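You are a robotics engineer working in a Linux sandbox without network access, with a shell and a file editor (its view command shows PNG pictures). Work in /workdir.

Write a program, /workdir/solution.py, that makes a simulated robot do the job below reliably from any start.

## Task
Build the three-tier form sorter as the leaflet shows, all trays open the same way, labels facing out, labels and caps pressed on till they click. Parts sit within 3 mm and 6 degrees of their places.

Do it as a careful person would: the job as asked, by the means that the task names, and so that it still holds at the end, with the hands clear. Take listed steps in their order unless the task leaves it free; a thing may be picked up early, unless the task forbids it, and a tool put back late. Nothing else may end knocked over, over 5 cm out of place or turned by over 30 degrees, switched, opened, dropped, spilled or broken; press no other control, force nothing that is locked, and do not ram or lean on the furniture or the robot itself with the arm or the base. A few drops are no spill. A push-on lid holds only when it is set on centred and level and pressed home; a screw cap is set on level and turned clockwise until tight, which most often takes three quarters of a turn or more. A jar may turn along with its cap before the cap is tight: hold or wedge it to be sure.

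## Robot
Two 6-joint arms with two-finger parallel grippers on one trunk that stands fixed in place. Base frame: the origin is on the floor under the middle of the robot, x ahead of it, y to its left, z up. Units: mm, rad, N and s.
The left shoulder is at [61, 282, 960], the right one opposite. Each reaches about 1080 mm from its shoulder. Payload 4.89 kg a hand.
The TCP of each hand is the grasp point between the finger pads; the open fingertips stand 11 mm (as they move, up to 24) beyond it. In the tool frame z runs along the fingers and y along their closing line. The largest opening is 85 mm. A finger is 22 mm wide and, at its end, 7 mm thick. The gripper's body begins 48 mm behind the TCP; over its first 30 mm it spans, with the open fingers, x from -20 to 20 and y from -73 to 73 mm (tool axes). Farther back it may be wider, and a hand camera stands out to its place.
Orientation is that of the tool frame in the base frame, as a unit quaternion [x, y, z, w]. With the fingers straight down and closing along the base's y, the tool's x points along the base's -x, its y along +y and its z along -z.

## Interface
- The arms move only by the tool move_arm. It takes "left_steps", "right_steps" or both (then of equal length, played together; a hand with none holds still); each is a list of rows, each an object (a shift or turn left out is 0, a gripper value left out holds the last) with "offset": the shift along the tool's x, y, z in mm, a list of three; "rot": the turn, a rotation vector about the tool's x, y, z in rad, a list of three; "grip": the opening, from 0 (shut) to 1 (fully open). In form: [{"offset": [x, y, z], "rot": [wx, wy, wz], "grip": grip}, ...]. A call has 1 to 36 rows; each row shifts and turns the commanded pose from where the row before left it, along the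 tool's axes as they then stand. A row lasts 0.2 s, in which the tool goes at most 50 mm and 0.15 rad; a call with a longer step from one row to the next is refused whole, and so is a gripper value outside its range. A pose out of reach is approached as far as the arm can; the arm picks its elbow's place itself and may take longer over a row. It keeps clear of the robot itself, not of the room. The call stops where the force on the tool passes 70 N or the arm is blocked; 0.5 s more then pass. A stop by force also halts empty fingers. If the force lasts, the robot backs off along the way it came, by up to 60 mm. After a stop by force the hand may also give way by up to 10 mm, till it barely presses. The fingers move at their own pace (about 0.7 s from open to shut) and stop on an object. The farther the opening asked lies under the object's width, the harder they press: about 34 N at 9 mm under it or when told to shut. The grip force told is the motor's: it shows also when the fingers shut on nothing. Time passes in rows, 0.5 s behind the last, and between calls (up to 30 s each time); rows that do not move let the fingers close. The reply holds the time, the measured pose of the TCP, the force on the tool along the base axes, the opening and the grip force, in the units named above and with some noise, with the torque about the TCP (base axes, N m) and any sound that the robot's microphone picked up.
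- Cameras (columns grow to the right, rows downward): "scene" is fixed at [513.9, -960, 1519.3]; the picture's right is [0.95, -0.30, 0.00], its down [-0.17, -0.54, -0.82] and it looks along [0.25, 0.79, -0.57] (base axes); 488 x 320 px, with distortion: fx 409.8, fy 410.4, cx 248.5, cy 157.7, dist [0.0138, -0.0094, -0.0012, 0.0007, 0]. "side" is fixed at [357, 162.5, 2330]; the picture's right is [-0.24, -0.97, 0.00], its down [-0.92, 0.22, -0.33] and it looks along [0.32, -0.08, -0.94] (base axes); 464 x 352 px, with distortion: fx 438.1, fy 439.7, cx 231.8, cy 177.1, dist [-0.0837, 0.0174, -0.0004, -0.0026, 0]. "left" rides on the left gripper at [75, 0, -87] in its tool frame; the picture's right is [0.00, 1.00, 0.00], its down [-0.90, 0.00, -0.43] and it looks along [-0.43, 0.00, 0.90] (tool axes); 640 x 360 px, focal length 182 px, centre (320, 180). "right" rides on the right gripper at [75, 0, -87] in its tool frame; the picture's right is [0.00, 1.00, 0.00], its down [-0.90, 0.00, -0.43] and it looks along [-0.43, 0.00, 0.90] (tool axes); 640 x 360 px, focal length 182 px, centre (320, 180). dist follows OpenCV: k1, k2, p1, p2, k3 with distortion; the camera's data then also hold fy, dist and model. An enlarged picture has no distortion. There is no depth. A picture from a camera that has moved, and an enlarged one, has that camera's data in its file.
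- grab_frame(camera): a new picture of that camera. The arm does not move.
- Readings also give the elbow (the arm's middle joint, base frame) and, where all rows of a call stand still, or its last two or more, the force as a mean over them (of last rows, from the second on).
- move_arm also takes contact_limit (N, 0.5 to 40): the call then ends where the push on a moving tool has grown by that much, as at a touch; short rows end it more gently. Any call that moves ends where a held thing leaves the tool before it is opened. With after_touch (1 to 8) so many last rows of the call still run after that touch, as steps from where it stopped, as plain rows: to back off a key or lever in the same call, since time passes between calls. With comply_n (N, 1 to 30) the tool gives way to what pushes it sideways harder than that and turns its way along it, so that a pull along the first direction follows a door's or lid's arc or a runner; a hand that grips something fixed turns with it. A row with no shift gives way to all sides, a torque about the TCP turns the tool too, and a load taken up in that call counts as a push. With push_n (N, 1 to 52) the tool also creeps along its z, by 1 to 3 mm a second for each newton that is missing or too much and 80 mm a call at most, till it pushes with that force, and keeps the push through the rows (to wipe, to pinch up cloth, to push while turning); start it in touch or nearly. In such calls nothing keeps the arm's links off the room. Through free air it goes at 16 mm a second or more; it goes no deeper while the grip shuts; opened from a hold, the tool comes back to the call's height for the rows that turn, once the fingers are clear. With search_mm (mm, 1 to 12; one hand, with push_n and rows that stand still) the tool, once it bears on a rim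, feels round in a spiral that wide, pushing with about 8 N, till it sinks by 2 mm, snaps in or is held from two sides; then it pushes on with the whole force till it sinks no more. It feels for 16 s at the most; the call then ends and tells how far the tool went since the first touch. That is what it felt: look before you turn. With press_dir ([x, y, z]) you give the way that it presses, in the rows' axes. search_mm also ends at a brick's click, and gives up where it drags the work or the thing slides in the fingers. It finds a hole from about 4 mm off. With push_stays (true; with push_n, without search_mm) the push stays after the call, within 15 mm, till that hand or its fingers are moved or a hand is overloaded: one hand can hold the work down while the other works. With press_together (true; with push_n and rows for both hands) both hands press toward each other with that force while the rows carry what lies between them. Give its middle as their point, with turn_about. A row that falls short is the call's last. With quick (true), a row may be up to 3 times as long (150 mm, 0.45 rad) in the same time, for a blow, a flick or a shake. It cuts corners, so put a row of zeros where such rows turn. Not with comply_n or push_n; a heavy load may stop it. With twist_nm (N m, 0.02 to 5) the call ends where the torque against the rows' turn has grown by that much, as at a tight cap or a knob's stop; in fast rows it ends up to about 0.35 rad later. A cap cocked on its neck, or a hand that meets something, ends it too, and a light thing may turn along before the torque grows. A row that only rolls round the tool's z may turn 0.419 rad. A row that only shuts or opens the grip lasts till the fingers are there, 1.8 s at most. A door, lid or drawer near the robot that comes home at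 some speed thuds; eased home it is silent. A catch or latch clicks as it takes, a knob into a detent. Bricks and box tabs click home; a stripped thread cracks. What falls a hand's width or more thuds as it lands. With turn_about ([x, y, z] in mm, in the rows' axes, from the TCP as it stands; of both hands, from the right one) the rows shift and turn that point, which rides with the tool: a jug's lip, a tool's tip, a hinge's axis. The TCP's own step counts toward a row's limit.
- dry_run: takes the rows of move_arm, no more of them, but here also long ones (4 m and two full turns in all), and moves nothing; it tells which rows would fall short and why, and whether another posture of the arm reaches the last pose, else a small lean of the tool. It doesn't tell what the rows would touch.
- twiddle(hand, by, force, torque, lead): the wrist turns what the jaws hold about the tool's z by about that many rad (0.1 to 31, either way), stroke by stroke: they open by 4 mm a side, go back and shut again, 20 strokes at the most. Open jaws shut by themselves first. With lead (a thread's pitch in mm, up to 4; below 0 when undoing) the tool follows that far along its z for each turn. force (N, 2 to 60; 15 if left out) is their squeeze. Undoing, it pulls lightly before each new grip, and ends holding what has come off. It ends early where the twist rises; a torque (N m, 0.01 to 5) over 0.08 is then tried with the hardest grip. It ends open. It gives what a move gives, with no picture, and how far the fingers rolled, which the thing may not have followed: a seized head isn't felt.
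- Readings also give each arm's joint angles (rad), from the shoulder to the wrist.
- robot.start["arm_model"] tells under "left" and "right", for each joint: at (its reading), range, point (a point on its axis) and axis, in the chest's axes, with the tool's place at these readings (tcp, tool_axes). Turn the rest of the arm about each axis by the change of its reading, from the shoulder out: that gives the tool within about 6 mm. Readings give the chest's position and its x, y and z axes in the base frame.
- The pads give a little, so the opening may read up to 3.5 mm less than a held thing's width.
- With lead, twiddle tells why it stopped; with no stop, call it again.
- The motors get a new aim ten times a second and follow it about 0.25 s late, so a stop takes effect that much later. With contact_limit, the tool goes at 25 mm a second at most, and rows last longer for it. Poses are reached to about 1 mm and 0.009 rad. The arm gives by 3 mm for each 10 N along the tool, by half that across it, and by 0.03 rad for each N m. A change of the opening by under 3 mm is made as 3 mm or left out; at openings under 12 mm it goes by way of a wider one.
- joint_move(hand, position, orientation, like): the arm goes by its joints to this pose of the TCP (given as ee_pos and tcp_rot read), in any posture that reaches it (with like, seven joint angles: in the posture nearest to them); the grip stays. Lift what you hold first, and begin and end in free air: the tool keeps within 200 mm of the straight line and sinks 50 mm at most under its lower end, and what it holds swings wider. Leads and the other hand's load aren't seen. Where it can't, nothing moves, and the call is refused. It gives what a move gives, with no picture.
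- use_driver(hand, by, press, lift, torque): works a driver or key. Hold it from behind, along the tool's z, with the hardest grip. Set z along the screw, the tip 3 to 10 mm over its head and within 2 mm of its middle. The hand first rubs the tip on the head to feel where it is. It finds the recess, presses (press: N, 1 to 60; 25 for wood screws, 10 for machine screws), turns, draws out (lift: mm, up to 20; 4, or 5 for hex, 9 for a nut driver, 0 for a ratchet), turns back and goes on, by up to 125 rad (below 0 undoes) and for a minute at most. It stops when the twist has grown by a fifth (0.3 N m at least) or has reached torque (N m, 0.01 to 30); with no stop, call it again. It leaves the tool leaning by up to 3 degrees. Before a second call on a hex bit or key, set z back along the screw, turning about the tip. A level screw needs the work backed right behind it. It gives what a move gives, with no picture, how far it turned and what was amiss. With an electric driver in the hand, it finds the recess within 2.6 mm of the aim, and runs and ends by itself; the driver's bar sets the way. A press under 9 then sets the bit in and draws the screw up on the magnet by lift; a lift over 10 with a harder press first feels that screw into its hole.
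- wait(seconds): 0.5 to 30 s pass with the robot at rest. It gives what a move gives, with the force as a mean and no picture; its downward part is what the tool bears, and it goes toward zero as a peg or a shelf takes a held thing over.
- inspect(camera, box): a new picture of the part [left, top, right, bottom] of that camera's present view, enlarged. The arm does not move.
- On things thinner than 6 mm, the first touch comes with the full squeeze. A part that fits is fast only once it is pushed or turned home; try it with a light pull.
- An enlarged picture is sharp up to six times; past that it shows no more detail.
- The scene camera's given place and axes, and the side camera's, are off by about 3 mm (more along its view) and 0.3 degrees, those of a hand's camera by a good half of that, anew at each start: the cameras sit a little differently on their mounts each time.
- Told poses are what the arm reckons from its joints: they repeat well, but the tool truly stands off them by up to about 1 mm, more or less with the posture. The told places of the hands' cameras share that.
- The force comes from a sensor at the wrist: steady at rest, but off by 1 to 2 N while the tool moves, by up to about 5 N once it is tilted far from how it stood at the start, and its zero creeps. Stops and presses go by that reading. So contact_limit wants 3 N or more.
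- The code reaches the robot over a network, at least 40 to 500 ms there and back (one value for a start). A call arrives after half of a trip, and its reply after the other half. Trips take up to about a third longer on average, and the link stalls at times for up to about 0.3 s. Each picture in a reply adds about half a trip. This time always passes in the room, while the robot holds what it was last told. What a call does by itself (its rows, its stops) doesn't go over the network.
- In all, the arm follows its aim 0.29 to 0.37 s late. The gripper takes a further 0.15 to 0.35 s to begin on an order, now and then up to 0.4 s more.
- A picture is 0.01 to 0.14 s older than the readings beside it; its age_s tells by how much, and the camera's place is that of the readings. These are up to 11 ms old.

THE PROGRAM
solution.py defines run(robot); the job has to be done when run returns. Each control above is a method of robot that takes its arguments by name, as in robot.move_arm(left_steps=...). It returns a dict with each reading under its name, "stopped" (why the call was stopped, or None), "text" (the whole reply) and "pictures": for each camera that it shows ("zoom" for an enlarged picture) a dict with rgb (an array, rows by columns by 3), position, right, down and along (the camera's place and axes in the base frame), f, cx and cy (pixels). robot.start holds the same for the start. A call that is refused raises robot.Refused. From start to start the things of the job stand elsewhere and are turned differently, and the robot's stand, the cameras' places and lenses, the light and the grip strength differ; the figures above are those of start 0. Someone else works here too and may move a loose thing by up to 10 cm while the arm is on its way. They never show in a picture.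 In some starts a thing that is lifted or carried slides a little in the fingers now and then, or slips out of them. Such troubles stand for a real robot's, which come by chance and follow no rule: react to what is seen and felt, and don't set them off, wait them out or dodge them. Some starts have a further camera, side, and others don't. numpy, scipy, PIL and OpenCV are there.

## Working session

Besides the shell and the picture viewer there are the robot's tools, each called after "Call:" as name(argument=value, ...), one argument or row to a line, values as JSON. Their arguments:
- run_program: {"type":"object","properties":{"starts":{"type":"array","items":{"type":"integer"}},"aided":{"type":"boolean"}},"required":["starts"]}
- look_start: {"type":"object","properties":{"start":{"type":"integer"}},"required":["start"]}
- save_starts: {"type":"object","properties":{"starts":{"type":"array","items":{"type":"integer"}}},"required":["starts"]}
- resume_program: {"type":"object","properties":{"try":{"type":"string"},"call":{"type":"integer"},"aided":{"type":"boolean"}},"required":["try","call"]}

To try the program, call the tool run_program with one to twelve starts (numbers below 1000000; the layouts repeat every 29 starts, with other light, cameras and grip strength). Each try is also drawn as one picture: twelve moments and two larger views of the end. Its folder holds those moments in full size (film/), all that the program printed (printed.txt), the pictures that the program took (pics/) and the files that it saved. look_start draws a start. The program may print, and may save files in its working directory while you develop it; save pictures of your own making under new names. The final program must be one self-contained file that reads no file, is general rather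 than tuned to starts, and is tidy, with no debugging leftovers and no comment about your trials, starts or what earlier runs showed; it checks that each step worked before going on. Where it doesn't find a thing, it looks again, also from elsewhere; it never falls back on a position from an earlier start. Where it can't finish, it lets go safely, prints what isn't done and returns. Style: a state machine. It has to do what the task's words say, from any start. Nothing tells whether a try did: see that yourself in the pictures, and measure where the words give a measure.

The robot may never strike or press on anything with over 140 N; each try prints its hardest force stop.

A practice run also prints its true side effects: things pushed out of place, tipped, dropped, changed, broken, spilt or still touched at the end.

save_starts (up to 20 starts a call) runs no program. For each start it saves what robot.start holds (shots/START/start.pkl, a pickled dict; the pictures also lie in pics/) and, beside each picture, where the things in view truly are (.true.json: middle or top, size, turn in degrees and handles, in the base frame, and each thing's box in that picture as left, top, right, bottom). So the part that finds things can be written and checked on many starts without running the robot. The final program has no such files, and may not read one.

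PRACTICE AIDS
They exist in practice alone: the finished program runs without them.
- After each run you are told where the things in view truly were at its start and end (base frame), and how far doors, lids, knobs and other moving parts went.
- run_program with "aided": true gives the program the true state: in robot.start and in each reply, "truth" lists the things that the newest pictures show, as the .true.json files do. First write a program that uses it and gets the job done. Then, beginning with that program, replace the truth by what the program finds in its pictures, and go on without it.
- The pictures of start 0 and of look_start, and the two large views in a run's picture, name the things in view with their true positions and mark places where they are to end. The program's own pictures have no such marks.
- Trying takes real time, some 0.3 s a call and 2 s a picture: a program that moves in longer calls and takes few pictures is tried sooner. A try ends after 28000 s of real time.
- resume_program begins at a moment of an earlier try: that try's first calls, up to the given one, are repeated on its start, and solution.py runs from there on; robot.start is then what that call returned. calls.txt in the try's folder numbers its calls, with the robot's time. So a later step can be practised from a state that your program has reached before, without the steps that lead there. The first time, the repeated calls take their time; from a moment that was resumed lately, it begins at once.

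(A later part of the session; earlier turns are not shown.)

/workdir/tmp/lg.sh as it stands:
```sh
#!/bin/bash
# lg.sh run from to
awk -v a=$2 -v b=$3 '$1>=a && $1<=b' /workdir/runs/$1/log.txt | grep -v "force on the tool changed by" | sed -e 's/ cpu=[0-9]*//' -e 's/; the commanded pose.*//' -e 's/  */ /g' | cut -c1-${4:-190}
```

Call:
run_program(
  starts=[112,115,144,141,138,146,133,139,119,120,121,122],
)

```text
start 112: the program ran to its end; ended at 1252 s after 572 calls; force stops 0; side effects: none; picture: runs/039_start112/film.png
truly, at the start (base frame, mm): blue form tray middle [844.0, 93.0, 758.0], turned -86.0 degrees; riser middle [680.0, 455.0, 784.0], turned -79.0 degrees; riser middle [727.0, -290.0, 784.0], turned -91.0 degrees; riser middle [726.0, 464.0, 784.0], turned -79.0 degrees; riser middle [907.0, 497.0, 784.0], turned -79.0 degrees; green form tray middle [821.0, 329.0, 766.0], turned -79.0 degrees; riser middle [773.0, -290.0, 784.0], turned -91.0 degrees; riser middle [771.0, 472.0, 784.0], turned -79.0 degrees; riser middle [957.0, -293.0, 784.0], turned -91.0 degrees; riser middle [819.0, -291.0, 784.0], turned -91.0 degrees; red form tray middle [844.0, -141.0, 766.0], turned -91.0 degrees; divider middle [842.0, -341.0, 768.0], turned -1.0 degrees; blue label clip middle [1039.0, 374.0, 746.0], turned -142.0 degrees; green label clip middle [696.0, 509.0, 758.0], turned 11.0 degrees; red label clip middle [894.0, 559.0, 754.0], turned -156.0 degrees; corner cap middle [954.0, 469.0, 749.0], turned -14.0 degrees
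truly, at the end (base frame, mm): blue form tray middle [843.0, 93.0, 758.0], turned -86.0 degrees; riser middle [748.0, 177.0, 872.0], turned 175.0 degrees; riser middle [761.0, -5.0, 872.0], turned -26.0 degrees; riser middle [927.0, 189.0, 872.0], turned 34.0 degrees; riser middle [927.0, 190.0, 796.0], turned 154.0 degrees; green form tray middle [844.0, 93.0, 834.0], turned -86.0 degrees; riser middle [761.0, -4.0, 796.0], turned -26.0 degrees; riser middle [747.0, 177.0, 796.0], turned -146.0 degrees; riser middle [940.0, 9.0, 796.0], turned -66.0 degrees; riser middle [940.0, 8.0, 872.0], turned -166.0 degrees; red form tray middle [844.0, 92.0, 910.0], turned -86.0 degrees; divider middle [914.0, 97.0, 916.0], turned -86.0 degrees; blue label clip middle [729.0, 85.0, 766.0], turned -86.0 degrees; green label clip middle [729.0, 84.0, 842.0], turned -86.0 degrees; red label clip middle [729.0, 84.0, 918.0], turned -86.0 degrees; corner cap middle [748.0, 177.0, 931.0], turned 111.0 degrees
Done: blue label
Done: rear left riser on the blue tray
Done: rear right riser on the blue tray
Done: front left riser on the blue tray
Done: front right riser on the blue tray
Done: green tray
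Done: green label
Done: rear left riser on the green tray
Done: rear right riser on the green tray
Done: front left riser on the green tray
Done: front right riser on the green tray
Done: red tray
Done: divider
Done: red label
Done: rear left cap on the red tray
Done: rear right cap on the red tray
Done: front left cap on the red tray
Done: front right cap on the red tray
The sorter is built.

start 115: the program ran to its end; ended at 1359 s after 721 calls; force stops 0; side effects: none; picture: runs/039_start115/film.png
truly, at the start (base frame, mm): blue form tray middle [883.0, 48.0, 758.0], turned -86.0 degrees; riser middle [721.0, 422.0, 784.0], turned -86.0 degrees; riser middle [770.0, -338.0, 784.0], turned -85.0 degrees; riser middle [767.0, 425.0, 784.0], turned -86.0 degrees; riser middle [951.0, 438.0, 784.0], turned -86.0 degrees; green form tray middle [846.0, 281.0, 766.0], turned -86.0 degrees; riser middle [816.0, -334.0, 784.0], turned -85.0 degrees; riser middle [813.0, 429.0, 784.0], turned -86.0 degrees; riser middle [1000.0, -319.0, 784.0], turned -85.0 degrees; riser middle [862.0, -330.0, 784.0], turned -85.0 degrees; red form tray middle [873.0, -179.0, 766.0], turned -85.0 degrees; divider middle [889.0, -378.0, 768.0], turned 5.0 degrees; blue label clip middle [922.0, 486.0, 758.0], turned 4.0 degrees; green label clip middle [834.0, 525.0, 750.0], turned -174.0 degrees; red label clip middle [752.0, 513.0, 752.0], turned 115.0 degrees; corner cap middle [1066.0, 398.0, 749.0], turned 15.0 degrees
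truly, at the end (base frame, mm): blue form tray middle [884.0, 47.0, 758.0], turned -86.0 degrees; riser middle [788.0, 131.0, 872.0], turned 174.0 degrees; riser middle [802.0, -51.0, 872.0], turned -126.0 degrees; riser middle [788.0, 131.0, 796.0], turned -145.0 degrees; riser middle [967.0, 144.0, 796.0], turned 175.0 degrees; green form tray middle [884.0, 47.0, 834.0], turned -86.0 degrees; riser middle [802.0, -50.0, 796.0], turned -27.0 degrees; riser middle [967.0, 144.0, 872.0], turned 74.0 degrees; riser middle [981.0, -37.0, 796.0], turned -86.0 degrees; riser middle [981.0, -37.0, 872.0], turned -146.0 degrees; red form tray middle [884.0, 47.0, 910.0], turned -86.0 degrees; divider middle [954.0, 52.0, 916.0], turned -86.0 degrees; blue label clip middle [770.0, 39.0, 766.0], turned -86.0 degrees; green label clip middle [770.0, 39.0, 842.0], turned -86.0 degrees; red label clip middle [770.0, 38.0, 918.0], turned -86.0 degrees; corner cap middle [968.0, 144.0, 931.0], turned -111.0 degrees
Done: blue label
Done: rear left riser on the blue tray
Done: rear right riser on the blue tray
Done: front left riser on the blue tray
Done: front right riser on the blue tray
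Done: green tray
Done: green label
Done: rear left riser on the green tray
Done: rear right riser on the green tray
Done: front left riser on the green tray
Done: front right riser on the green tray
Done: red tray
Done: divider
Done: red label
Done: rear left cap on the red tray
Done: rear right cap on the red tray
Setback: the cap is not where it was
Done: front left cap on the red tray
Done: front right cap on the red tray
The sorter is built.

start 144: the program ran to its end; ended at 3755 s after 1557 calls; force stops 1, the hardest at 70 N; side effects: none; picture: runs/039_start144/film.png
truly, at the start (base frame, mm): blue form tray middle [883.0, 47.0, 758.0], turned -86.0 degrees; riser middle [721.0, 422.0, 784.0], turned -86.0 degrees; riser middle [770.0, -338.0, 784.0], turned -85.0 degrees; riser middle [767.0, 425.0, 784.0], turned -86.0 degrees; riser middle [951.0, 438.0, 784.0], turned -86.0 degrees; green form tray middle [846.0, 280.0, 766.0], turned -86.0 degrees; riser middle [816.0, -334.0, 784.0], turned -85.0 degrees; riser middle [813.0, 428.0, 784.0], turned -86.0 degrees; riser middle [1000.0, -319.0, 784.0], turned -85.0 degrees; riser middle [862.0, -331.0, 784.0], turned -85.0 degrees; red form tray middle [873.0, -179.0, 766.0], turned -85.0 degrees; divider middle [889.0, -379.0, 768.0], turned 5.0 degrees; blue label clip middle [922.0, 486.0, 758.0], turned 4.0 degrees; green label clip middle [834.0, 524.0, 750.0], turned -174.0 degrees; red label clip middle [752.0, 512.0, 752.0], turned 115.0 degrees; corner cap middle [1066.0, 398.0, 749.0], turned 15.0 degrees
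truly, at the end (base frame, mm): blue form tray middle [886.0, 38.0, 758.0], turned -80.0 degrees; riser middle [959.0, 144.0, 872.0], turned 64.0 degrees; riser middle [782.0, 112.0, 872.0], turned 153.0 degrees; riser middle [814.0, -67.0, 872.0], turned -90.0 degrees; riser middle [959.0, 143.0, 796.0], turned -179.0 degrees; green form tray middle [886.0, 38.0, 834.0], turned -80.0 degrees; riser middle [813.0, -67.0, 796.0], turned -101.0 degrees; riser middle [782.0, 112.0, 796.0], turned -119.0 degrees; riser middle [990.0, -36.0, 796.0], turned -80.0 degrees; riser middle [990.0, -36.0, 872.0], turned -138.0 degrees; red form tray middle [886.0, 38.0, 910.0], turned -80.0 degrees; divider middle [771.0, 213.0, 750.0], turned -3.0 degrees; blue label clip middle [772.0, 19.0, 766.0], turned -80.0 degrees; green label clip middle [773.0, 18.0, 842.0], turned -80.0 degrees; red label clip middle [752.0, 513.0, 752.0], turned 115.0 degrees; corner cap middle [1066.0, 398.0, 749.0], turned 15.0 degrees
Done: blue label
Done: rear left riser on the blue tray
Done: rear right riser on the blue tray
Done: front left riser on the blue tray
Done: front right riser on the blue tray
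Done: green tray
Done: green label
Setback: the left arm fell short: stopped in row 20 (left hand): the held thing left the tool; the commanded pose is now the measured one
The riser has slipped out of the left hand
Done: rear left riser on the green tray
Done: rear right riser on the green tray
Setback: the left arm fell short: stopped in row 6 (left hand): the held thing left the tool; the commanded pose is now the measured one
The riser has slipped out of the left hand
Done: front left riser on the green tray
Done: front right riser on the green tray
Done: red tray
Setback: the divider does not go home
Setback: the divider is not where it was
Setback: the right arm fell short: None
Setback: no way is found to take the divider
Setback: no way is found to take the divider
Setback: no way is found to hand the divider over
Setback: no way is found to hand the divider over
Setback: no way is found to hand the divider over
Setback: no way is found to hand the divider over
Setback: no way is found to hand the divider over
Setback: no way is found to hand the divider over
Setback: no way is found to hand the divider over
Setback: no way is found to hand the divider over
Not done: divider, red label, rear left cap on the red tray, rear right cap on the red tray, front left cap on the red tray, front right cap on the red tray

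start 141: the program ran to its end; ended at 1126 s after 566 calls; force stops 0; side effects: none; picture: runs/039_start141/film.png
truly, at the start (base frame, mm): blue form tray middle [844.0, 93.0, 758.0], turned -86.0 degrees; riser middle [680.0, 455.0, 784.0], turned -79.0 degrees; riser middle [727.0, -290.0, 784.0], turned -91.0 degrees; riser middle [726.0, 464.0, 784.0], turned -79.0 degrees; riser middle [907.0, 497.0, 784.0], turned -79.0 degrees; green form tray middle [821.0, 329.0, 766.0], turned -79.0 degrees; riser middle [773.0, -290.0, 784.0], turned -91.0 degrees; riser middle [771.0, 472.0, 784.0], turned -79.0 degrees; riser middle [957.0, -293.0, 784.0], turned -91.0 degrees; riser middle [819.0, -291.0, 784.0], turned -91.0 degrees; red form tray middle [844.0, -141.0, 766.0], turned -91.0 degrees; divider middle [842.0, -341.0, 768.0], turned -1.0 degrees; blue label clip middle [1039.0, 374.0, 746.0], turned -142.0 degrees; green label clip middle [696.0, 509.0, 758.0], turned 11.0 degrees; red label clip middle [894.0, 559.0, 754.0], turned -156.0 degrees; corner cap middle [954.0, 469.0, 749.0], turned -14.0 degrees
truly, at the end (base frame, mm): blue form tray middle [844.0, 93.0, 758.0], turned -86.0 degrees; riser middle [749.0, 178.0, 872.0], turned 174.0 degrees; riser middle [761.0, -4.0, 872.0], turned 14.0 degrees; riser middle [928.0, 190.0, 872.0], turned 34.0 degrees; riser middle [928.0, 190.0, 796.0], turned 154.0 degrees; green form tray middle [844.0, 93.0, 834.0], turned -86.0 degrees; riser middle [761.0, -4.0, 796.0], turned -27.0 degrees; riser middle [749.0, 178.0, 796.0], turned -145.0 degrees; riser middle [940.0, 9.0, 796.0], turned -65.0 degrees; riser middle [940.0, 8.0, 872.0], turned -167.0 degrees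; red form tray middle [844.0, 93.0, 910.0], turned -86.0 degrees; divider middle [913.0, 98.0, 916.0], turned -86.0 degrees; blue label clip middle [730.0, 85.0, 766.0], turned -86.0 degrees; green label clip middle [730.0, 85.0, 842.0], turned -86.0 degrees; red label clip middle [730.0, 85.0, 918.0], turned -86.0 degrees; corner cap middle [748.0, 178.0, 931.0], turned 136.0 degrees
Done: blue label
Done: rear left riser on the blue tray
Done: rear right riser on the blue tray
Done: front left riser on the blue tray
Done: front right riser on the blue tray
Done: green tray
Done: green label
Done: rear left riser on the green tray
Done: rear right riser on the green tray
Done: front left riser on the green tray
Done: front right riser on the green tray
Done: red tray
Done: divider
Done: red label
Done: rear left cap on the red tray
Done: rear right cap on the red tray
Done: front left cap on the red tray
Done: front right cap on the red tray
The sorter is built.

start 138: the program ran to its end; ended at 964 s after 530 calls; force stops 0; side effects: none; picture: runs/039_start138/film.png
truly, at the start (base frame, mm): blue form tray middle [881.0, 123.0, 758.0], turned -83.0 degrees; riser middle [691.0, 503.0, 784.0], turned -86.0 degrees; riser middle [764.0, -266.0, 784.0], turned -84.0 degrees; riser middle [737.0, 506.0, 784.0], turned -86.0 degrees; riser middle [921.0, 519.0, 784.0], turned -86.0 degrees; green form tray middle [817.0, 362.0, 766.0], turned -86.0 degrees; riser middle [809.0, -262.0, 784.0], turned -84.0 degrees; riser middle [783.0, 510.0, 784.0], turned -86.0 degrees; riser middle [992.0, -242.0, 784.0], turned -84.0 degrees; riser middle [855.0, -257.0, 784.0], turned -84.0 degrees; red form tray middle [862.0, -105.0, 766.0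], turned -84.0 degrees; divider middle [883.0, -304.0, 768.0], turned 6.0 degrees; blue label clip middle [1043.0, 513.0, 746.0], turned -69.0 degrees; green label clip middle [885.0, 580.0, 754.0], turned -35.0 degrees; red label clip middle [933.0, 600.0, 753.0], turned -96.0 degrees; corner cap middle [875.0, 490.0, 757.0], turned -84.0 degrees
truly, at the end (base frame, mm): blue form tray middle [881.0, 123.0, 758.0], turned -83.0 degrees; riser middle [782.0, 203.0, 872.0], turned 137.0 degrees; riser middle [803.0, 22.0, 872.0], turned -124.0 degrees; riser middle [961.0, 223.0, 872.0], turned 77.0 degrees; riser middle [960.0, 224.0, 796.0], turned 157.0 degrees; green form tray middle [881.0, 123.0, 834.0], turned -83.0 degrees; riser middle [802.0, 22.0, 796.0], turned -164.0 degrees; riser middle [782.0, 203.0, 796.0], turned 117.0 degrees; riser middle [981.0, 43.0, 796.0], turned -5.0 degrees; riser middle [981.0, 43.0, 872.0], turned 16.0 degrees; red form tray middle [862.0, -105.0, 766.0], turned -84.0 degrees; divider middle [883.0, -304.0, 768.0], turned 6.0 degrees; blue label clip middle [767.0, 110.0, 766.0], turned -83.0 degrees; green label clip middle [768.0, 110.0, 842.0], turned -83.0 degrees; red label clip middle [933.0, 600.0, 753.0], turned -96.0 degrees; corner cap middle [875.0, 488.0, 757.0], turned -86.0 degrees
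Done: blue label
Done: rear left riser on the blue tray
Done: rear right riser on the blue tray
Done: front left riser on the blue tray
Done: front right riser on the blue tray
Done: green tray
Done: green label
Done: rear left riser on the green tray
Done: rear right riser on the green tray
Done: front left riser on the green tray
Done: front right riser on the green tray
Undone: rear right riser on the green tray
Done: rear right riser on the green tray
Undone: rear right riser on the green tray
Done: rear right riser on the green tray
Undone: rear right riser on the green tray
Done: rear right riser on the green tray
Undone: rear right riser on the green tray
Done: rear right riser on the green tray
Undone: rear right riser on the green tray
Done: rear right riser on the green tray
Undone: rear right riser on the green tray
Done: rear right riser on the green tray
Undone: rear right riser on the green tray
Done: rear right riser on the green tray
Undone: rear right riser on the green tray
Done: rear right riser on the green tray
Undone: rear right riser on the green tray
Not done: rear right riser on the green tray, red tray, divider, red label, rear left cap on the red tray, rear right cap on the red tray, front left cap on the red tray, front right cap on the red tray

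start 146: the program ran to its end; ended at 1211 s after 592 calls; force stops 0; side effects: none; picture: runs/039_start146/film.png
truly, at the start (base frame, mm): blue form tray middle [872.0, 144.0, 758.0], turned -81.0 degrees; riser middle [671.0, 504.0, 784.0], turned -83.0 degrees; riser middle [769.0, -254.0, 784.0], turned -83.0 degrees; riser middle [717.0, 510.0, 784.0], turned -83.0 degrees; riser middle [899.0, 534.0, 784.0], turned -83.0 degrees; green form tray middle [804.0, 370.0, 766.0], turned -83.0 degrees; riser middle [814.0, -249.0, 784.0], turned -83.0 degrees; riser middle [762.0, 516.0, 784.0], turned -83.0 degrees; riser middle [997.0, -228.0, 784.0], turned -83.0 degrees; riser middle [860.0, -244.0, 784.0], turned -83.0 degrees; red form tray middle [866.0, -92.0, 766.0], turned -83.0 degrees; divider middle [889.0, -291.0, 768.0], turned 7.0 degrees; blue label clip middle [996.0, 507.0, 746.0], turned -6.0 degrees; green label clip middle [727.0, 556.0, 754.0], turned -150.0 degrees; red label clip middle [782.0, 593.0, 754.0], turned -104.0 degrees; corner cap middle [808.0, 522.0, 767.0], turned -173.0 degrees
truly, at the end (base frame, mm): blue form tray middle [874.0, 145.0, 758.0], turned -81.0 degrees; riser middle [771.0, 219.0, 872.0], turned 179.0 degrees; riser middle [800.0, 40.0, 796.0], turned -80.0 degrees; riser middle [948.0, 249.0, 872.0], turned 40.0 degrees; riser middle [948.0, 249.0, 796.0], turned 160.0 degrees; green form tray middle [874.0, 145.0, 834.0], turned -80.0 degrees; riser middle [801.0, 39.0, 872.0], turned 81.0 degrees; riser middle [770.0, 220.0, 796.0], turned 118.0 degrees; riser middle [978.0, 70.0, 796.0], turned -1.0 degrees; riser middle [978.0, 70.0, 872.0], turned -141.0 degrees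; red form tray middle [874.0, 144.0, 910.0], turned -80.0 degrees; divider middle [943.0, 156.0, 916.0], turned -81.0 degrees; blue label clip middle [760.0, 126.0, 766.0], turned -81.0 degrees; green label clip middle [761.0, 126.0, 842.0], turned -80.0 degrees; red label clip middle [761.0, 125.0, 918.0], turned -80.0 degrees; corner cap middle [948.0, 249.0, 931.0], turned 150.0 degrees
Setback: the blue label does not go in
Done: blue label
Done: rear left riser on the blue tray
Done: rear right riser on the blue tray
Done: front left riser on the blue tray
Done: front right riser on the blue tray
Done: green tray
Done: green label
Done: rear left riser on the green tray
Done: rear right riser on the green tray
Done: front left riser on the green tray
Done: front right riser on the green tray
Done: red tray
Done: divider
Done: red label
Done: rear left cap on the red tray
Done: rear right cap on the red tray
Done: front left cap on the red tray
Done: front right cap on the red tray
The sorter is built.

start 133: the program ran to its end; ended at 923 s after 539 calls; force stops 0; side effects: none; picture: runs/039_start133/film.png
truly, at the start (base frame, mm): blue form tray middle [822.0, 77.0, 758.0], turned -79.0 degrees; riser middle [643.0, 446.0, 784.0], turned -85.0 degrees; riser middle [710.0, -329.0, 784.0], turned -85.0 degrees; riser middle [689.0, 451.0, 784.0], turned -85.0 degrees; riser middle [872.0, 468.0, 784.0], turned -85.0 degrees; green form tray middle [771.0, 308.0, 766.0], turned -85.0 degrees; riser middle [755.0, -326.0, 784.0], turned -85.0 degrees; riser middle [735.0, 455.0, 784.0], turned -85.0 degrees; riser middle [939.0, -310.0, 784.0], turned -85.0 degrees; riser middle [801.0, -322.0, 784.0], turned -85.0 degrees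; red form tray middle [812.0, -170.0, 766.0], turned -85.0 degrees; divider middle [828.0, -370.0, 768.0], turned 5.0 degrees; blue label clip middle [842.0, 516.0, 758.0], turned 5.0 degrees; green label clip middle [664.0, 532.0, 751.0], turned 9.0 degrees; red label clip middle [753.0, 507.0, 758.0], turned 5.0 degrees; corner cap middle [933.0, 399.0, 749.0], turned 62.0 degrees
truly, at the end (base frame, mm): blue form tray middle [822.0, 77.0, 758.0], turned -79.0 degrees; riser middle [717.0, 148.0, 872.0], turned -179.0 degrees; riser middle [752.0, -30.0, 872.0], turned 1.0 degrees; riser middle [893.0, 184.0, 872.0], turned 2.0 degrees; riser middle [893.0, 183.0, 796.0], turned -179.0 degrees; green form tray middle [823.0, 77.0, 834.0], turned -79.0 degrees; riser middle [753.0, -30.0, 796.0], turned -40.0 degrees; riser middle [717.0, 148.0, 796.0], turned -139.0 degrees; riser middle [928.0, 5.0, 796.0], turned -58.0 degrees; riser middle [929.0, 5.0, 872.0], turned -159.0 degrees; red form tray middle [823.0, 77.0, 910.0], turned -79.0 degrees; divider middle [891.0, 90.0, 916.0], turned -79.0 degrees; blue label clip middle [710.0, 54.0, 766.0], turned -79.0 degrees; green label clip middle [710.0, 55.0, 842.0], turned -78.0 degrees; red label clip middle [711.0, 55.0, 918.0], turned -79.0 degrees; corner cap middle [717.0, 149.0, 931.0], turned 144.0 degrees
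Done: blue label
Done: rear left riser on the blue tray
Done: rear right riser on the blue tray
Done: front left riser on the blue tray
Done: front right riser on the blue tray
Done: green tray
Done: green label
Done: rear left riser on the green tray
Done: rear right riser on the green tray
Done: front left riser on the green tray
Done: front right riser on the green tray
Done: red tray
Done: divider
Setback: the red label does not go in
Done: red label
Done: rear left cap on the red tray
Done: rear right cap on the red tray
Done: front left cap on the red tray
Done: front right cap on the red tray
The sorter is built.

start 139: the program ran to its end; ended at 1069 s after 557 calls; force stops 0; side effects: none; picture: runs/039_start139/film.png
truly, at the start (base frame, mm): blue form tray middle [830.0, 97.0, 758.0], turned -86.0 degrees; riser middle [665.0, 476.0, 784.0], turned -88.0 degrees; riser middle [686.0, -311.0, 784.0], turned -87.0 degrees; riser middle [711.0, 478.0, 784.0], turned -88.0 degrees; riser middle [895.0, 485.0, 784.0], turned -88.0 degrees; green form tray middle [770.0, 338.0, 766.0], turned 98.0 degrees; riser middle [732.0, -309.0, 784.0], turned -87.0 degrees; riser middle [757.0, 479.0, 784.0], turned -88.0 degrees; riser middle [916.0, -298.0, 784.0], turned -87.0 degrees; riser middle [778.0, -306.0, 784.0], turned -87.0 degrees; red form tray middle [792.0, -155.0, 766.0], turned -87.0 degrees; divider middle [804.0, -355.0, 768.0], turned 3.0 degrees; blue label clip middle [890.0, 531.0, 754.0], turned -38.0 degrees; green label clip middle [696.0, 542.0, 754.0], turned 50.0 degrees; red label clip middle [783.0, 565.0, 752.0], turned -68.0 degrees; corner cap middle [947.0, 480.0, 749.0], turned -125.0 degrees
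truly, at the end (base frame, mm): blue form tray middle [831.0, 96.0, 758.0], turned -86.0 degrees; riser middle [736.0, 180.0, 872.0], turned 174.0 degrees; riser middle [749.0, -1.0, 872.0], turned -7.0 degrees; riser middle [915.0, 193.0, 872.0], turned 35.0 degrees; riser middle [914.0, 193.0, 796.0], turned 174.0 degrees; green form tray middle [832.0, 96.0, 834.0], turned -86.0 degrees; riser middle [748.0, -1.0, 796.0], turned -27.0 degrees; riser middle [735.0, 180.0, 796.0], turned -144.0 degrees; riser middle [928.0, 12.0, 796.0], turned -85.0 degrees; riser middle [929.0, 12.0, 872.0], turned -167.0 degrees; red form tray middle [832.0, 96.0, 910.0], turned -86.0 degrees; divider middle [902.0, 101.0, 916.0], turned 94.0 degrees; blue label clip middle [716.0, 88.0, 766.0], turned -86.0 degrees; green label clip middle [717.0, 88.0, 842.0], turned -86.0 degrees; red label clip middle [718.0, 88.0, 918.0], turned -86.0 degrees; corner cap middle [916.0, 193.0, 931.0], turned 115.0 degrees
Done: blue label
Done: rear left riser on the blue tray
Done: rear right riser on the blue tray
Done: front left riser on the blue tray
Done: front right riser on the blue tray
Done: green tray
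Done: green label
Done: rear left riser on the green tray
Done: rear right riser on the green tray
Done: front left riser on the green tray
Done: front right riser on the green tray
Done: red tray
Done: divider
Done: red label
Done: rear left cap on the red tray
Done: rear right cap on the red tray
Done: front left cap on the red tray
Done: front right cap on the red tray
The sorter is built.

start 119: the program ran to its end; ended at 1293 s after 632 calls; force stops 0; side effects: none; picture: runs/039_start119/film.png
truly, at the start (base frame, mm): blue form tray middle [857.0, 70.0, 758.0], turned -94.0 degrees; riser middle [729.0, 453.0, 784.0], turned -90.0 degrees; riser middle [718.0, -311.0, 784.0], turned -93.0 degrees; riser middle [775.0, 452.0, 784.0], turned -90.0 degrees; riser middle [959.0, 452.0, 784.0], turned -90.0 degrees; green form tray middle [843.0, 302.0, 766.0], turned -90.0 degrees; riser middle [764.0, -314.0, 784.0], turned -93.0 degrees; riser middle [821.0, 452.0, 784.0], turned -90.0 degrees; riser middle [947.0, -325.0, 784.0], turned -93.0 degrees; riser middle [810.0, -317.0, 784.0], turned -93.0 degrees; red form tray middle [841.0, -168.0, 766.0], turned -93.0 degrees; divider middle [830.0, -368.0, 768.0], turned -3.0 degrees; blue label clip middle [1060.0, 425.0, 746.0], turned -20.0 degrees; green label clip middle [760.0, 537.0, 752.0], turned 68.0 degrees; red label clip middle [959.0, 515.0, 754.0], turned -89.0 degrees; corner cap middle [924.0, 491.0, 757.0], turned -146.0 degrees
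truly, at the end (base frame, mm): blue form tray middle [858.0, 70.0, 758.0], turned -94.0 degrees; riser middle [775.0, 166.0, 872.0], turned -174.0 degrees; riser middle [762.0, -15.0, 872.0], turned -13.0 degrees; riser middle [775.0, 167.0, 796.0], turned -133.0 degrees; riser middle [955.0, 153.0, 796.0], turned 168.0 degrees; green form tray middle [858.0, 69.0, 834.0], turned -94.0 degrees; riser middle [762.0, -15.0, 796.0], turned -34.0 degrees; riser middle [955.0, 154.0, 872.0], turned 45.0 degrees; riser middle [941.0, -28.0, 796.0], turned -112.0 degrees; riser middle [941.0, -28.0, 872.0], turned -175.0 degrees; red form tray middle [858.0, 69.0, 910.0], turned -94.0 degrees; divider middle [928.0, 64.0, 916.0], turned 86.0 degrees; blue label clip middle [743.0, 78.0, 766.0], turned -94.0 degrees; green label clip middle [744.0, 78.0, 842.0], turned -94.0 degrees; red label clip middle [744.0, 77.0, 918.0], turned -93.0 degrees; corner cap middle [954.0, 153.0, 931.0], turned -76.0 degrees
Done: blue label
Done: rear left riser on the blue tray
Done: rear right riser on the blue tray
Done: front left riser on the blue tray
Done: front right riser on the blue tray
Done: green tray
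Done: green label
Done: rear left riser on the green tray
Done: rear right riser on the green tray
Done: front left riser on the green tray
Done: front right riser on the green tray
Done: red tray
Setback: the right arm fell short: stopped in row 4 (right hand): the held thing left the tool; the commanded pose is now the measured one
The divider has slipped out of the right hand
Done: divider
Done: red label
Setback: the left arm fell short: stopped in row 20 (left hand): the held thing left the tool; the commanded pose is now the measured one
The cap has slipped out of the left hand
Done: rear left cap on the red tray
Done: rear right cap on the red tray
Done: front left cap on the red tray
Done: front right cap on the red tray
The sorter is built.

start 120: the program ran to its end; ended at 993 s after 531 calls; force stops 0; side effects: none; picture: runs/039_start120/film.png
truly, at the start (base frame, mm): blue form tray middle [849.0, 73.0, 758.0], turned -89.0 degrees; riser middle [668.0, 447.0, 784.0], turned -85.0 degrees; riser middle [725.0, -316.0, 784.0], turned -85.0 degrees; riser middle [714.0, 451.0, 784.0], turned -85.0 degrees; riser middle [897.0, 467.0, 784.0], turned -85.0 degrees; green form tray middle [795.0, 307.0, 766.0], turned -85.0 degrees; riser middle [771.0, -313.0, 784.0], turned -85.0 degrees; riser middle [760.0, 455.0, 784.0], turned -85.0 degrees; riser middle [954.0, -298.0, 784.0], turned -85.0 degrees; riser middle [817.0, -309.0, 784.0], turned -85.0 degrees; red form tray middle [827.0, -158.0, 766.0], turned -85.0 degrees; divider middle [843.0, -357.0, 768.0], turned 5.0 degrees; blue label clip middle [1072.0, 452.0, 746.0], turned -16.0 degrees; green label clip middle [877.0, 560.0, 750.0], turned -28.0 degrees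; red label clip middle [658.0, 535.0, 751.0], turned 55.0 degrees; corner cap middle [805.0, 459.0, 767.0], turned -175.0 degrees
truly, at the end (base frame, mm): blue form tray middle [849.0, 73.0, 758.0], turned -89.0 degrees; riser middle [759.0, 163.0, 872.0], turned 171.0 degrees; riser middle [761.0, -20.0, 872.0], turned 11.0 degrees; riser middle [939.0, 163.0, 872.0], turned 51.0 degrees; riser middle [939.0, 164.0, 796.0], turned 151.0 degrees; green form tray middle [850.0, 72.0, 834.0], turned -90.0 degrees; riser middle [761.0, -19.0, 796.0], turned -30.0 degrees; riser middle [759.0, 162.0, 796.0], turned -149.0 degrees; riser middle [940.0, -18.0, 796.0], turned -89.0 degrees; riser middle [940.0, -18.0, 872.0], turned -150.0 degrees; red form tray middle [850.0, 72.0, 910.0], turned -90.0 degrees; divider middle [920.0, 72.0, 916.0], turned 90.0 degrees; blue label clip middle [735.0, 72.0, 766.0], turned -89.0 degrees; green label clip middle [735.0, 71.0, 842.0], turned -90.0 degrees; red label clip middle [735.0, 71.0, 918.0], turned -89.0 degrees; corner cap middle [940.0, 163.0, 931.0], turned -25.0 degrees
Done: blue label
Done: rear left riser on the blue tray
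Done: rear right riser on the blue tray
Done: front left riser on the blue tray
Done: front right riser on the blue tray
Done: green tray
Setback: the green label does not go in
Done: green label
Done: rear left riser on the green tray
Done: rear right riser on the green tray
Done: front left riser on the green tray
Done: front right riser on the green tray
Done: red tray
Done: divider
Done: red label
Done: rear left cap on the red tray
Done: rear right cap on the red tray
Done: front left cap on the red tray
Done: front right cap on the red tray
The sorter is built.

start 121: the program ran to its end; ended at 1211 s after 568 calls; force stops 0; side effects: none; picture: runs/039_start121/film.png
truly, at the start (base frame, mm): blue form tray middle [787.0, 52.0, 758.0], turned -83.0 degrees; riser middle [644.0, 425.0, 784.0], turned -85.0 degrees; riser middle [713.0, -342.0, 784.0], turned -85.0 degrees; riser middle [690.0, 429.0, 784.0], turned -85.0 degrees; riser middle [874.0, 446.0, 784.0], turned -85.0 degrees; green form tray middle [773.0, 301.0, 766.0], turned -79.0 degrees; riser middle [759.0, -338.0, 784.0], turned -85.0 degrees; riser middle [736.0, 433.0, 784.0], turned -85.0 degrees; riser middle [942.0, -321.0, 784.0], turned -85.0 degrees; riser middle [805.0, -334.0, 784.0], turned -85.0 degrees; red form tray middle [814.0, -182.0, 766.0], turned -85.0 degrees; divider middle [832.0, -381.0, 768.0], turned 5.0 degrees; blue label clip middle [844.0, 493.0, 758.0], turned 5.0 degrees; green label clip middle [624.0, 514.0, 751.0], turned 115.0 degrees; red label clip middle [707.0, 509.0, 754.0], turned 84.0 degrees; corner cap middle [951.0, 292.0, 749.0], turned -131.0 degrees
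truly, at the end (base frame, mm): blue form tray middle [788.0, 52.0, 758.0], turned -83.0 degrees; riser middle [689.0, 131.0, 872.0], turned 177.0 degrees; riser middle [711.0, -49.0, 796.0], turned -24.0 degrees; riser middle [689.0, 132.0, 796.0], turned -143.0 degrees; riser middle [867.0, 153.0, 796.0], turned 176.0 degrees; green form tray middle [789.0, 52.0, 834.0], turned -83.0 degrees; riser middle [712.0, -49.0, 872.0], turned -3.0 degrees; riser middle [868.0, 153.0, 872.0], turned 177.0 degrees; riser middle [889.0, -27.0, 796.0], turned -88.0 degrees; riser middle [890.0, -28.0, 872.0], turned 91.0 degrees; red form tray middle [789.0, 52.0, 910.0], turned -83.0 degrees; divider middle [859.0, 60.0, 916.0], turned 97.0 degrees; blue label clip middle [675.0, 39.0, 766.0], turned -83.0 degrees; green label clip middle [675.0, 38.0, 842.0], turned -83.0 degrees; red label clip middle [675.0, 38.0, 918.0], turned -83.0 degrees; corner cap middle [711.0, -50.0, 931.0], turned -124.0 degrees
Done: blue label
Done: rear left riser on the blue tray
Done: rear right riser on the blue tray
Done: front left riser on the blue tray
Done: front right riser on the blue tray
Done: green tray
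Done: green label
Done: rear left riser on the green tray
Done: rear right riser on the green tray
Done: front left riser on the green tray
Done: front right riser on the green tray
Done: red tray
Done: divider
Done: red label
Done: rear left cap on the red tray
Done: rear right cap on the red tray
Done: front left cap on the red tray
Done: front right cap on the red tray
The sorter is built.

start 122: the program ran to its end; ended at 1073 s after 537 calls; force stops 0; side effects: none; picture: runs/039_start122/film.png
truly, at the start (base frame, mm): blue form tray middle [823.0, -32.0, 758.0], turned -92.0 degrees; riser middle [695.0, 362.0, 784.0], turned -90.0 degrees; riser middle [683.0, -411.0, 784.0], turned -91.0 degrees; riser middle [741.0, 362.0, 784.0], turned -90.0 degrees; riser middle [925.0, 361.0, 784.0], turned -90.0 degrees; green form tray middle [810.0, 211.0, 766.0], turned -90.0 degrees; riser middle [729.0, -411.0, 784.0], turned -91.0 degrees; riser middle [787.0, 362.0, 784.0], turned -90.0 degrees; riser middle [913.0, -415.0, 784.0], turned -91.0 degrees; riser middle [775.0, -412.0, 784.0], turned -91.0 degrees; red form tray middle [801.0, -263.0, 766.0], turned -91.0 degrees; divider middle [798.0, -463.0, 768.0], turned -1.0 degrees; blue label clip middle [1009.0, 271.0, 746.0], turned 42.0 degrees; green label clip middle [900.0, 443.0, 753.0], turned -139.0 degrees; red label clip middle [735.0, 410.0, 754.0], turned -66.0 degrees; corner cap middle [878.0, 393.0, 757.0], turned -115.0 degrees
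truly, at the end (base frame, mm): blue form tray middle [824.0, -31.0, 758.0], turned -92.0 degrees; riser middle [738.0, 63.0, 872.0], turned 168.0 degrees; riser middle [731.0, -119.0, 872.0], turned -12.0 degrees; riser middle [738.0, 63.0, 796.0], turned -152.0 degrees; riser middle [918.0, 56.0, 796.0], turned 148.0 degrees; green form tray middle [824.0, -32.0, 834.0], turned -92.0 degrees; riser middle [731.0, -119.0, 796.0], turned -33.0 degrees; riser middle [918.0, 56.0, 872.0], turned 67.0 degrees; riser middle [911.0, -126.0, 796.0], turned -72.0 degrees; riser middle [911.0, -126.0, 872.0], turned 147.0 degrees; red form tray middle [824.0, -32.0, 910.0], turned -92.0 degrees; divider middle [894.0, -34.0, 916.0], turned -92.0 degrees; blue label clip middle [709.0, -27.0, 766.0], turned -92.0 degrees; green label clip middle [710.0, -27.0, 842.0], turned -92.0 degrees; red label clip middle [710.0, -27.0, 918.0], turned -92.0 degrees; corner cap middle [738.0, 63.0, 931.0], turned 106.0 degrees
Done: blue label
Done: rear left riser on the blue tray
Done: rear right riser on the blue tray
Done: front left riser on the blue tray
Done: front right riser on the blue tray
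Done: green tray
Done: green label
Done: rear left riser on the green tray
Done: rear right riser on the green tray
Done: front left riser on the green tray
Done: front right riser on the green tray
Done: red tray
Done: divider
Done: red label
Done: rear left cap on the red tray
Done: rear right cap on the red tray
Done: front left cap on the red tray
Done: front right cap on the red tray
The sorter is built.
```

```bash
cd /workdir && cp old/final_035.py solution.py; c=$(grep "plan divider" runs/039_start144/log.txt | head -1 | awk '{print $1}'); tmp/lg.sh 039_start144 $c $((c+190)) 200 | grep -v "shoved\|== choose\|at home divider .0.0 0.0 0.0" | head -125
```

```text
 621 refit red tray [0.3 -0.2 0.1] [0.0 -0.001 0.0] 0.85 501 1.00
 621 == tick t=1896
 621 plan divider 0.89 6.51 inf 0.79
 621 move divider right 0.89 4.00 False <938.8 -375.3 794.5 x[-1. -0.08 -0. ] z[ 0. -0. -1.]> <817.6 -134.9 768.0 x[-0.06 1. 0. ] z[0. 0. 1.]>
 621 == fetch t=1896
 623 refit divider [0.2 0.5 0.0] [-0.0 -0.0 -0.001] 0.99 132 1.00
 626 gripped False [-0.2 0.3 -0.3] [0.002 -0.002 0.003] 3.90 [-0.6 -0.2 0.7]
 627 == carry t=1910
 629 in hand divider [0.1 -0.0 -0.4] [0.003 -0.007 0.001] 0.94 0.94 88
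 629 == set_down t=1914
 631 laid True [-0.0 -0.1 0.3] [-0.001 -0.003 0.001] [-0.7 0.8 1.8]
 633 plan divider 2.07 1.37 3.44 0.70
 633 move divider left 2.07 4.00 True <780.1 -137.3 788.5 x[0.64 0.04 0.77] z[ 0.76 0.05 -0.64]> <954.2 49.2 916.0 x[1. 0.07 0. ] z[0. 0. 1.]>
 633 == fetch t=1921
 636 refit divider [0.162 0.119 0.017] [0.0 -0.0 0.002] 0.99 90 1.00
 639 gripped False [-0.1 -0.5 -0.2] [0.003 0.005 0.001] 3.90 [1.6 -1.4 -0.9]
 640 == carry t=1937
 644 in hand divider [0.2 0.2 -0.2] [0.007 -0.008 0.003] 0.86 0.86 94
 644 == line_up t=1954
 647 refit red tray [-0.7 -0.5 0.8] [-0.002 0.001 0.003] 0.74 829 1.00
 647 in hand divider [0.109 -0.089 0.149] [-0.0 0.005 -0.001] 0.77 0.77 68
 647 == insert t=1955
 648 over [-0.6 0.5 36.7] [-0.004 -0.004 0.002] [1.2 1.5 -2.3]
 649 down True [-0.4 0.7 29.7] [-0.001 -0.004 0.004] [-0.2 0.6 -1.2]
 651 == check t=1961
 652 refit divider [0.2 -0.1 0.8] [-0.001 -0.019 0.006] 0.95 125 1.00
 652 == press t=1961
 655 touch left True [-0.2 -0.0 16.5] [0.8 0.1 -1.3]
 656 pushed 15 [-0.1 0.1 16.1] [0.8 -0.1 14.8] False None
 658 SETBACK the divider does not go home 
 658 == recover t=1971
 662 refit red tray [0.5 0.8 -0.3] [-0.0 -0.0 0.001] 0.79 667 1.00
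 662 == examine t=1978
 669 at home divider [4.9 3.5 1.9] 0.26 386
 669 unrecognised divider [953.7 48.9 917.5] 1.09
 669 sighting cap 1 [969.0 -43.1 766.6]
 669 == search t=1992
 676 at home divider [5.5 2.0 -0.7] 0.10 44
 676 at home divider [-0.3 -8.2 0.9] 0.38 145
 676 by edges 1.18 [886.5 -51.4 762.1] 1.15 [850.3 -58.2 780.0] 1.03 [955.0 -167.5 787.3]
 680 at home divider [6.7 0.6 0.1] 0.26 46
 680 at home divider [-1.1 -10.1 0.4] 0.43 92
 680 by edges 1.09 [853.0 -56.2 771.8] 1.07 [684.2 -252.9 739.1] 1.05 [892.2 -46.0 760.6]
 684 at home divider [-25.4 0.9 -1.7] 0.48 29
 684 at home divider [3.7 6.7 0.6] 0.43 46
 684 by edges 1.92 [1096.7 -110.0 761.4] 1.20 [901.6 -57.8 785.4] 1.19 [1078.0 -19.1 755.1]
 690 unrecognised divider [1096.7 -110.0 761.4] 1.10
 690 sighting cap 1 [995.2 -38.9 757.6]
 694 at home divider [4.7 1.7 -0.4] 0.41 210
 694 by edges 1.13 [898.5 -343.6 772.2] 1.09 [869.9 -316.6 773.5] 1.08 [837.4 -345.7 785.6]
 700 at home divider [0.9 5.2 -2.1] 0.21 198
 700 at home divider [5.9 1.9 1.6] 0.34 245
 700 by edges 2.48 [963.8 38.7 898.4] 1.89 [923.4 49.3 928.4] 1.65 [996.6 60.8 773.5]
 706 at home divider [2.7 -2.1 1.9] 0.40 370
 706 unrecognised divider [963.8 38.7 898.4] 1.07
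 706 sighting cap 1 [969.1 -43.7 772.1]
 706 sighting cap 1 [957.1 145.4 783.8]
 706 sighting cap 1 [799.0 133.3 768.1]
 712 at home divider [4.1 6.0 1.9] 0.24 406
 712 unrecognised divider [923.4 49.3 928.4] 0.87
 712 sighting cap 1 [957.4 138.0 752.2]
 712 sighting cap 1 [967.8 -40.9 763.9]
 716 at home divider [13.4 3.0 -0.9] 0.17 76
 716 by edges 1.32 [651.7 -82.7 726.2] 1.25 [633.6 155.9 731.4] 1.10 [645.7 -19.9 764.9]
 721 at home divider [-13.2 0.8 -0.2] 0.54 180
 721 at home divider [2.4 12.9 2.8] 0.26 110
 721 by edges 1.37 [875.6 -314.3 771.0] 0.91 [836.9 -187.4 768.6] 0.79 [934.6 -329.4 773.2]
 725 by edges 1.77 [1081.5 -27.1 769.3] 1.55 [1076.7 0.4 769.2] 1.45 [1089.7 -98.6 785.5]
 731 unrecognised divider [1081.5 -27.1 769.3] 0.93
 731 sighting cap 1 [951.4 -37.2 764.6]
 731 sighting cap 1 [997.6 -33.7 766.7]
 731 sighting cap 1 [979.3 -52.0 772.2]
 737 by edges 0.74 [1029.5 82.5 774.8] 0.70 [1088.4 -64.3 786.2] 0.65 [990.2 -68.2 757.3]
 742 by edges 1.15 [632.0 219.0 759.3] 1.12 [627.2 294.7 750.5] 1.08 [641.6 334.6 740.2]
 748 at home divider [-12.7 4.4 1.9] 0.58 238
 748 by edges 1.45 [821.1 -558.9 781.0] 1.30 [776.9 -559.5 807.5] 1.23 [899.9 -378.3 766.8]
 752 at home divider [-14.1 -0.3 0.2] 0.58 45
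 752 by edges 1.72 [1220.1 -298.1 774.8] 1.58 [1172.9 -200.5 770.1] 1.55 [1226.3 -259.5 760.7]
 758 unrecognised divider [1220.1 -298.1 774.8] 1.26
 764 at home divider [5.3 5.7 -2.2] 0.41 162
 764 by edges 1.43 [888.5 161.9 796.7] 1.38 [865.0 133.0 761.5] 1.04 [854.8 159.1 791.5]
 769 at home divider [-6.8 2.1 1.0] 0.30 237
 769 by edges 1.32 [1066.8 -542.1 758.7] 1.10 [919.8 -385.8 775.8] 1.03 [1003.5 -546.6 767.3]
 776 by edges 2.12 [1226.0 -357.2 779.4] 1.85 [1213.0 -380.3 802.7] 1.46 [1085.5 -541.6 755.5]
 782 unrecognised divider [1226.0 -357.2 779.4] 0.97
 788 unrecognised divider [1213.0 -380.3 802.7] 0.83
 793 by edges 1.79 [771.6 440.8 769.1] 1.51 [840.8 446.3 775.0] 1.09 [617.5 391.8 741.6]
 799 unrecognised divider [771.6 440.8 769.1] 0.39
 803 by edges 1.56 [876.7 449.8 757.2] 1.47 [846.7 447.0 761.9] 1.30 [808.5 444.0 766.9]
 807 by edges 1.75 [1173.4 540.8 762.3] 1.66 [1156.9 482.9 786.5] 1.56 [1170.6 430.4 776.2]
```

```bash
cd /workdir && c=$(grep "== audit" runs/039_start138/log.txt | sed -n 2p | awk '{print $1}'); tmp/lg.sh 039_start138 $c $((c+50)) 200 | grep -v "shoved\|== choose" | head -40; ls runs/039_start138/k0$((c/10))* runs/039_start138/k0$((c/10+1))*
```

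```text
 304 refit riser [-0.0 0.3 1.4] [-0.0 0.002 -0.001] 0.80 105 1.00
 304 == tick t=604
 304 == audit t=604
 308 refit green tray [-0.3 -1.4 -0.2] [0.0 0.0 -0.005] 0.82 733 1.00
 308 refit red tray [0.09 -0.042 -0.159] [-0.0 0.0 -0.0] 0.80 990 1.00
 309 refit riser [1.8 0.3 0.8] [-0.0 0.0 -0.0] 0.80 106 1.00
 310 refit riser [0.6 0.8 0.7] [0.0 0.0 0.0] 0.87 106 1.00
 311 refit riser [0.0 0.0 0.0] [0.0 0.0 0.0] 0.00 0 1.00
 312 refit riser [0.0 0.0 0.0] [0.0 0.0 0.0] 0.00 0 1.00
 315 refit riser [0.0 0.7 0.0] [0.0 -0.0 -0.0] 0.40 40 1.00
 316 refit riser [0.0 0.0 0.0] [0.0 0.0 0.0] 0.00 0 1.00
 317 refit riser [0.0 0.0 0.0] [0.0 0.0 0.0] 0.00 0 1.00
 319 refit riser [-0.9 1.0 0.2] [-0.0 -0.0 0.0] 0.83 105 1.00
 319 == search t=628
 323 at home riser [0.0 0.0 0.0] 0.00 0
 323 at home riser [0.6 2.4 1.2] 0.80 218
 323 == press t=634
 326 touch left True [-0.4 -0.1 -0.2] [1.2 1.7 0.9]
 327 pushed 15 [-0.7 -0.4 -0.5] [-0.4 2.0 14.7] False None
 329 == check t=646
 330 refit riser [0.4 2.1 2.5] [0.003 -0.01 0.0] 0.87 106 1.00
 330 == tick t=646
 330 == audit t=646
 334 refit green tray [-0.0 -0.3 -0.3] [0.0 0.0 -0.001] 0.81 742 1.00
 334 refit red tray [-0.013 0.027 -0.185] [-0.0 0.0 0.001] 0.77 989 1.00
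 335 refit riser [0.0 0.0 0.0] [0.0 0.0 0.0] 0.00 0 1.00
 336 refit riser [0.0 0.0 0.0] [0.0 0.0 0.0] 0.00 0 1.00
 339 refit riser [0.9 1.3 -0.0] [0.0 0.0 -0.0] 0.38 40 1.00
 340 refit riser [0.0 0.0 0.0] [0.0 0.0 0.0] 0.00 0 1.00
 341 refit riser [0.0 0.0 0.0] [0.0 0.0 0.0] 0.00 0 1.00
 343 refit riser [1.6 0.4 0.9] [-0.0 -0.0 -0.0] 0.84 106 1.00
 344 refit riser [0.2 0.6 0.4] [0.0 -0.0 0.0] 0.88 106 1.00
 345 refit riser [-0.7 1.5 0.2] [-0.0 -0.0 -0.0] 0.70 105 1.00
 345 == search t=667
 349 at home riser [0.0 0.0 0.0] 0.00 0
 349 at home riser [1.0 2.8 1.4] 0.75 218
 349 == press t=675
 352 touch left True [0.6 0.1 -0.2] [0.9 2.1 1.3]
 353 pushed 15 [0.9 -0.1 -0.4] [-0.2 2.6 14.2] False None
runs/039_start138/k0304_refit.pkl
runs/039_start138/k0308_refit.pkl
runs/039_start138/k0309_refit.pkl
runs/039_start138/k0310_refit.pkl
runs/039_start138/k0311_refit.pkl
runs/039_start138/k0312_refit.pkl
runs/039_start138/k0315_refit.pkl
runs/039_start138/k0316_refit.pkl
runs/039_start138/k0317_refit.pkl
runs/039_start138/k0319_refit.pkl
```

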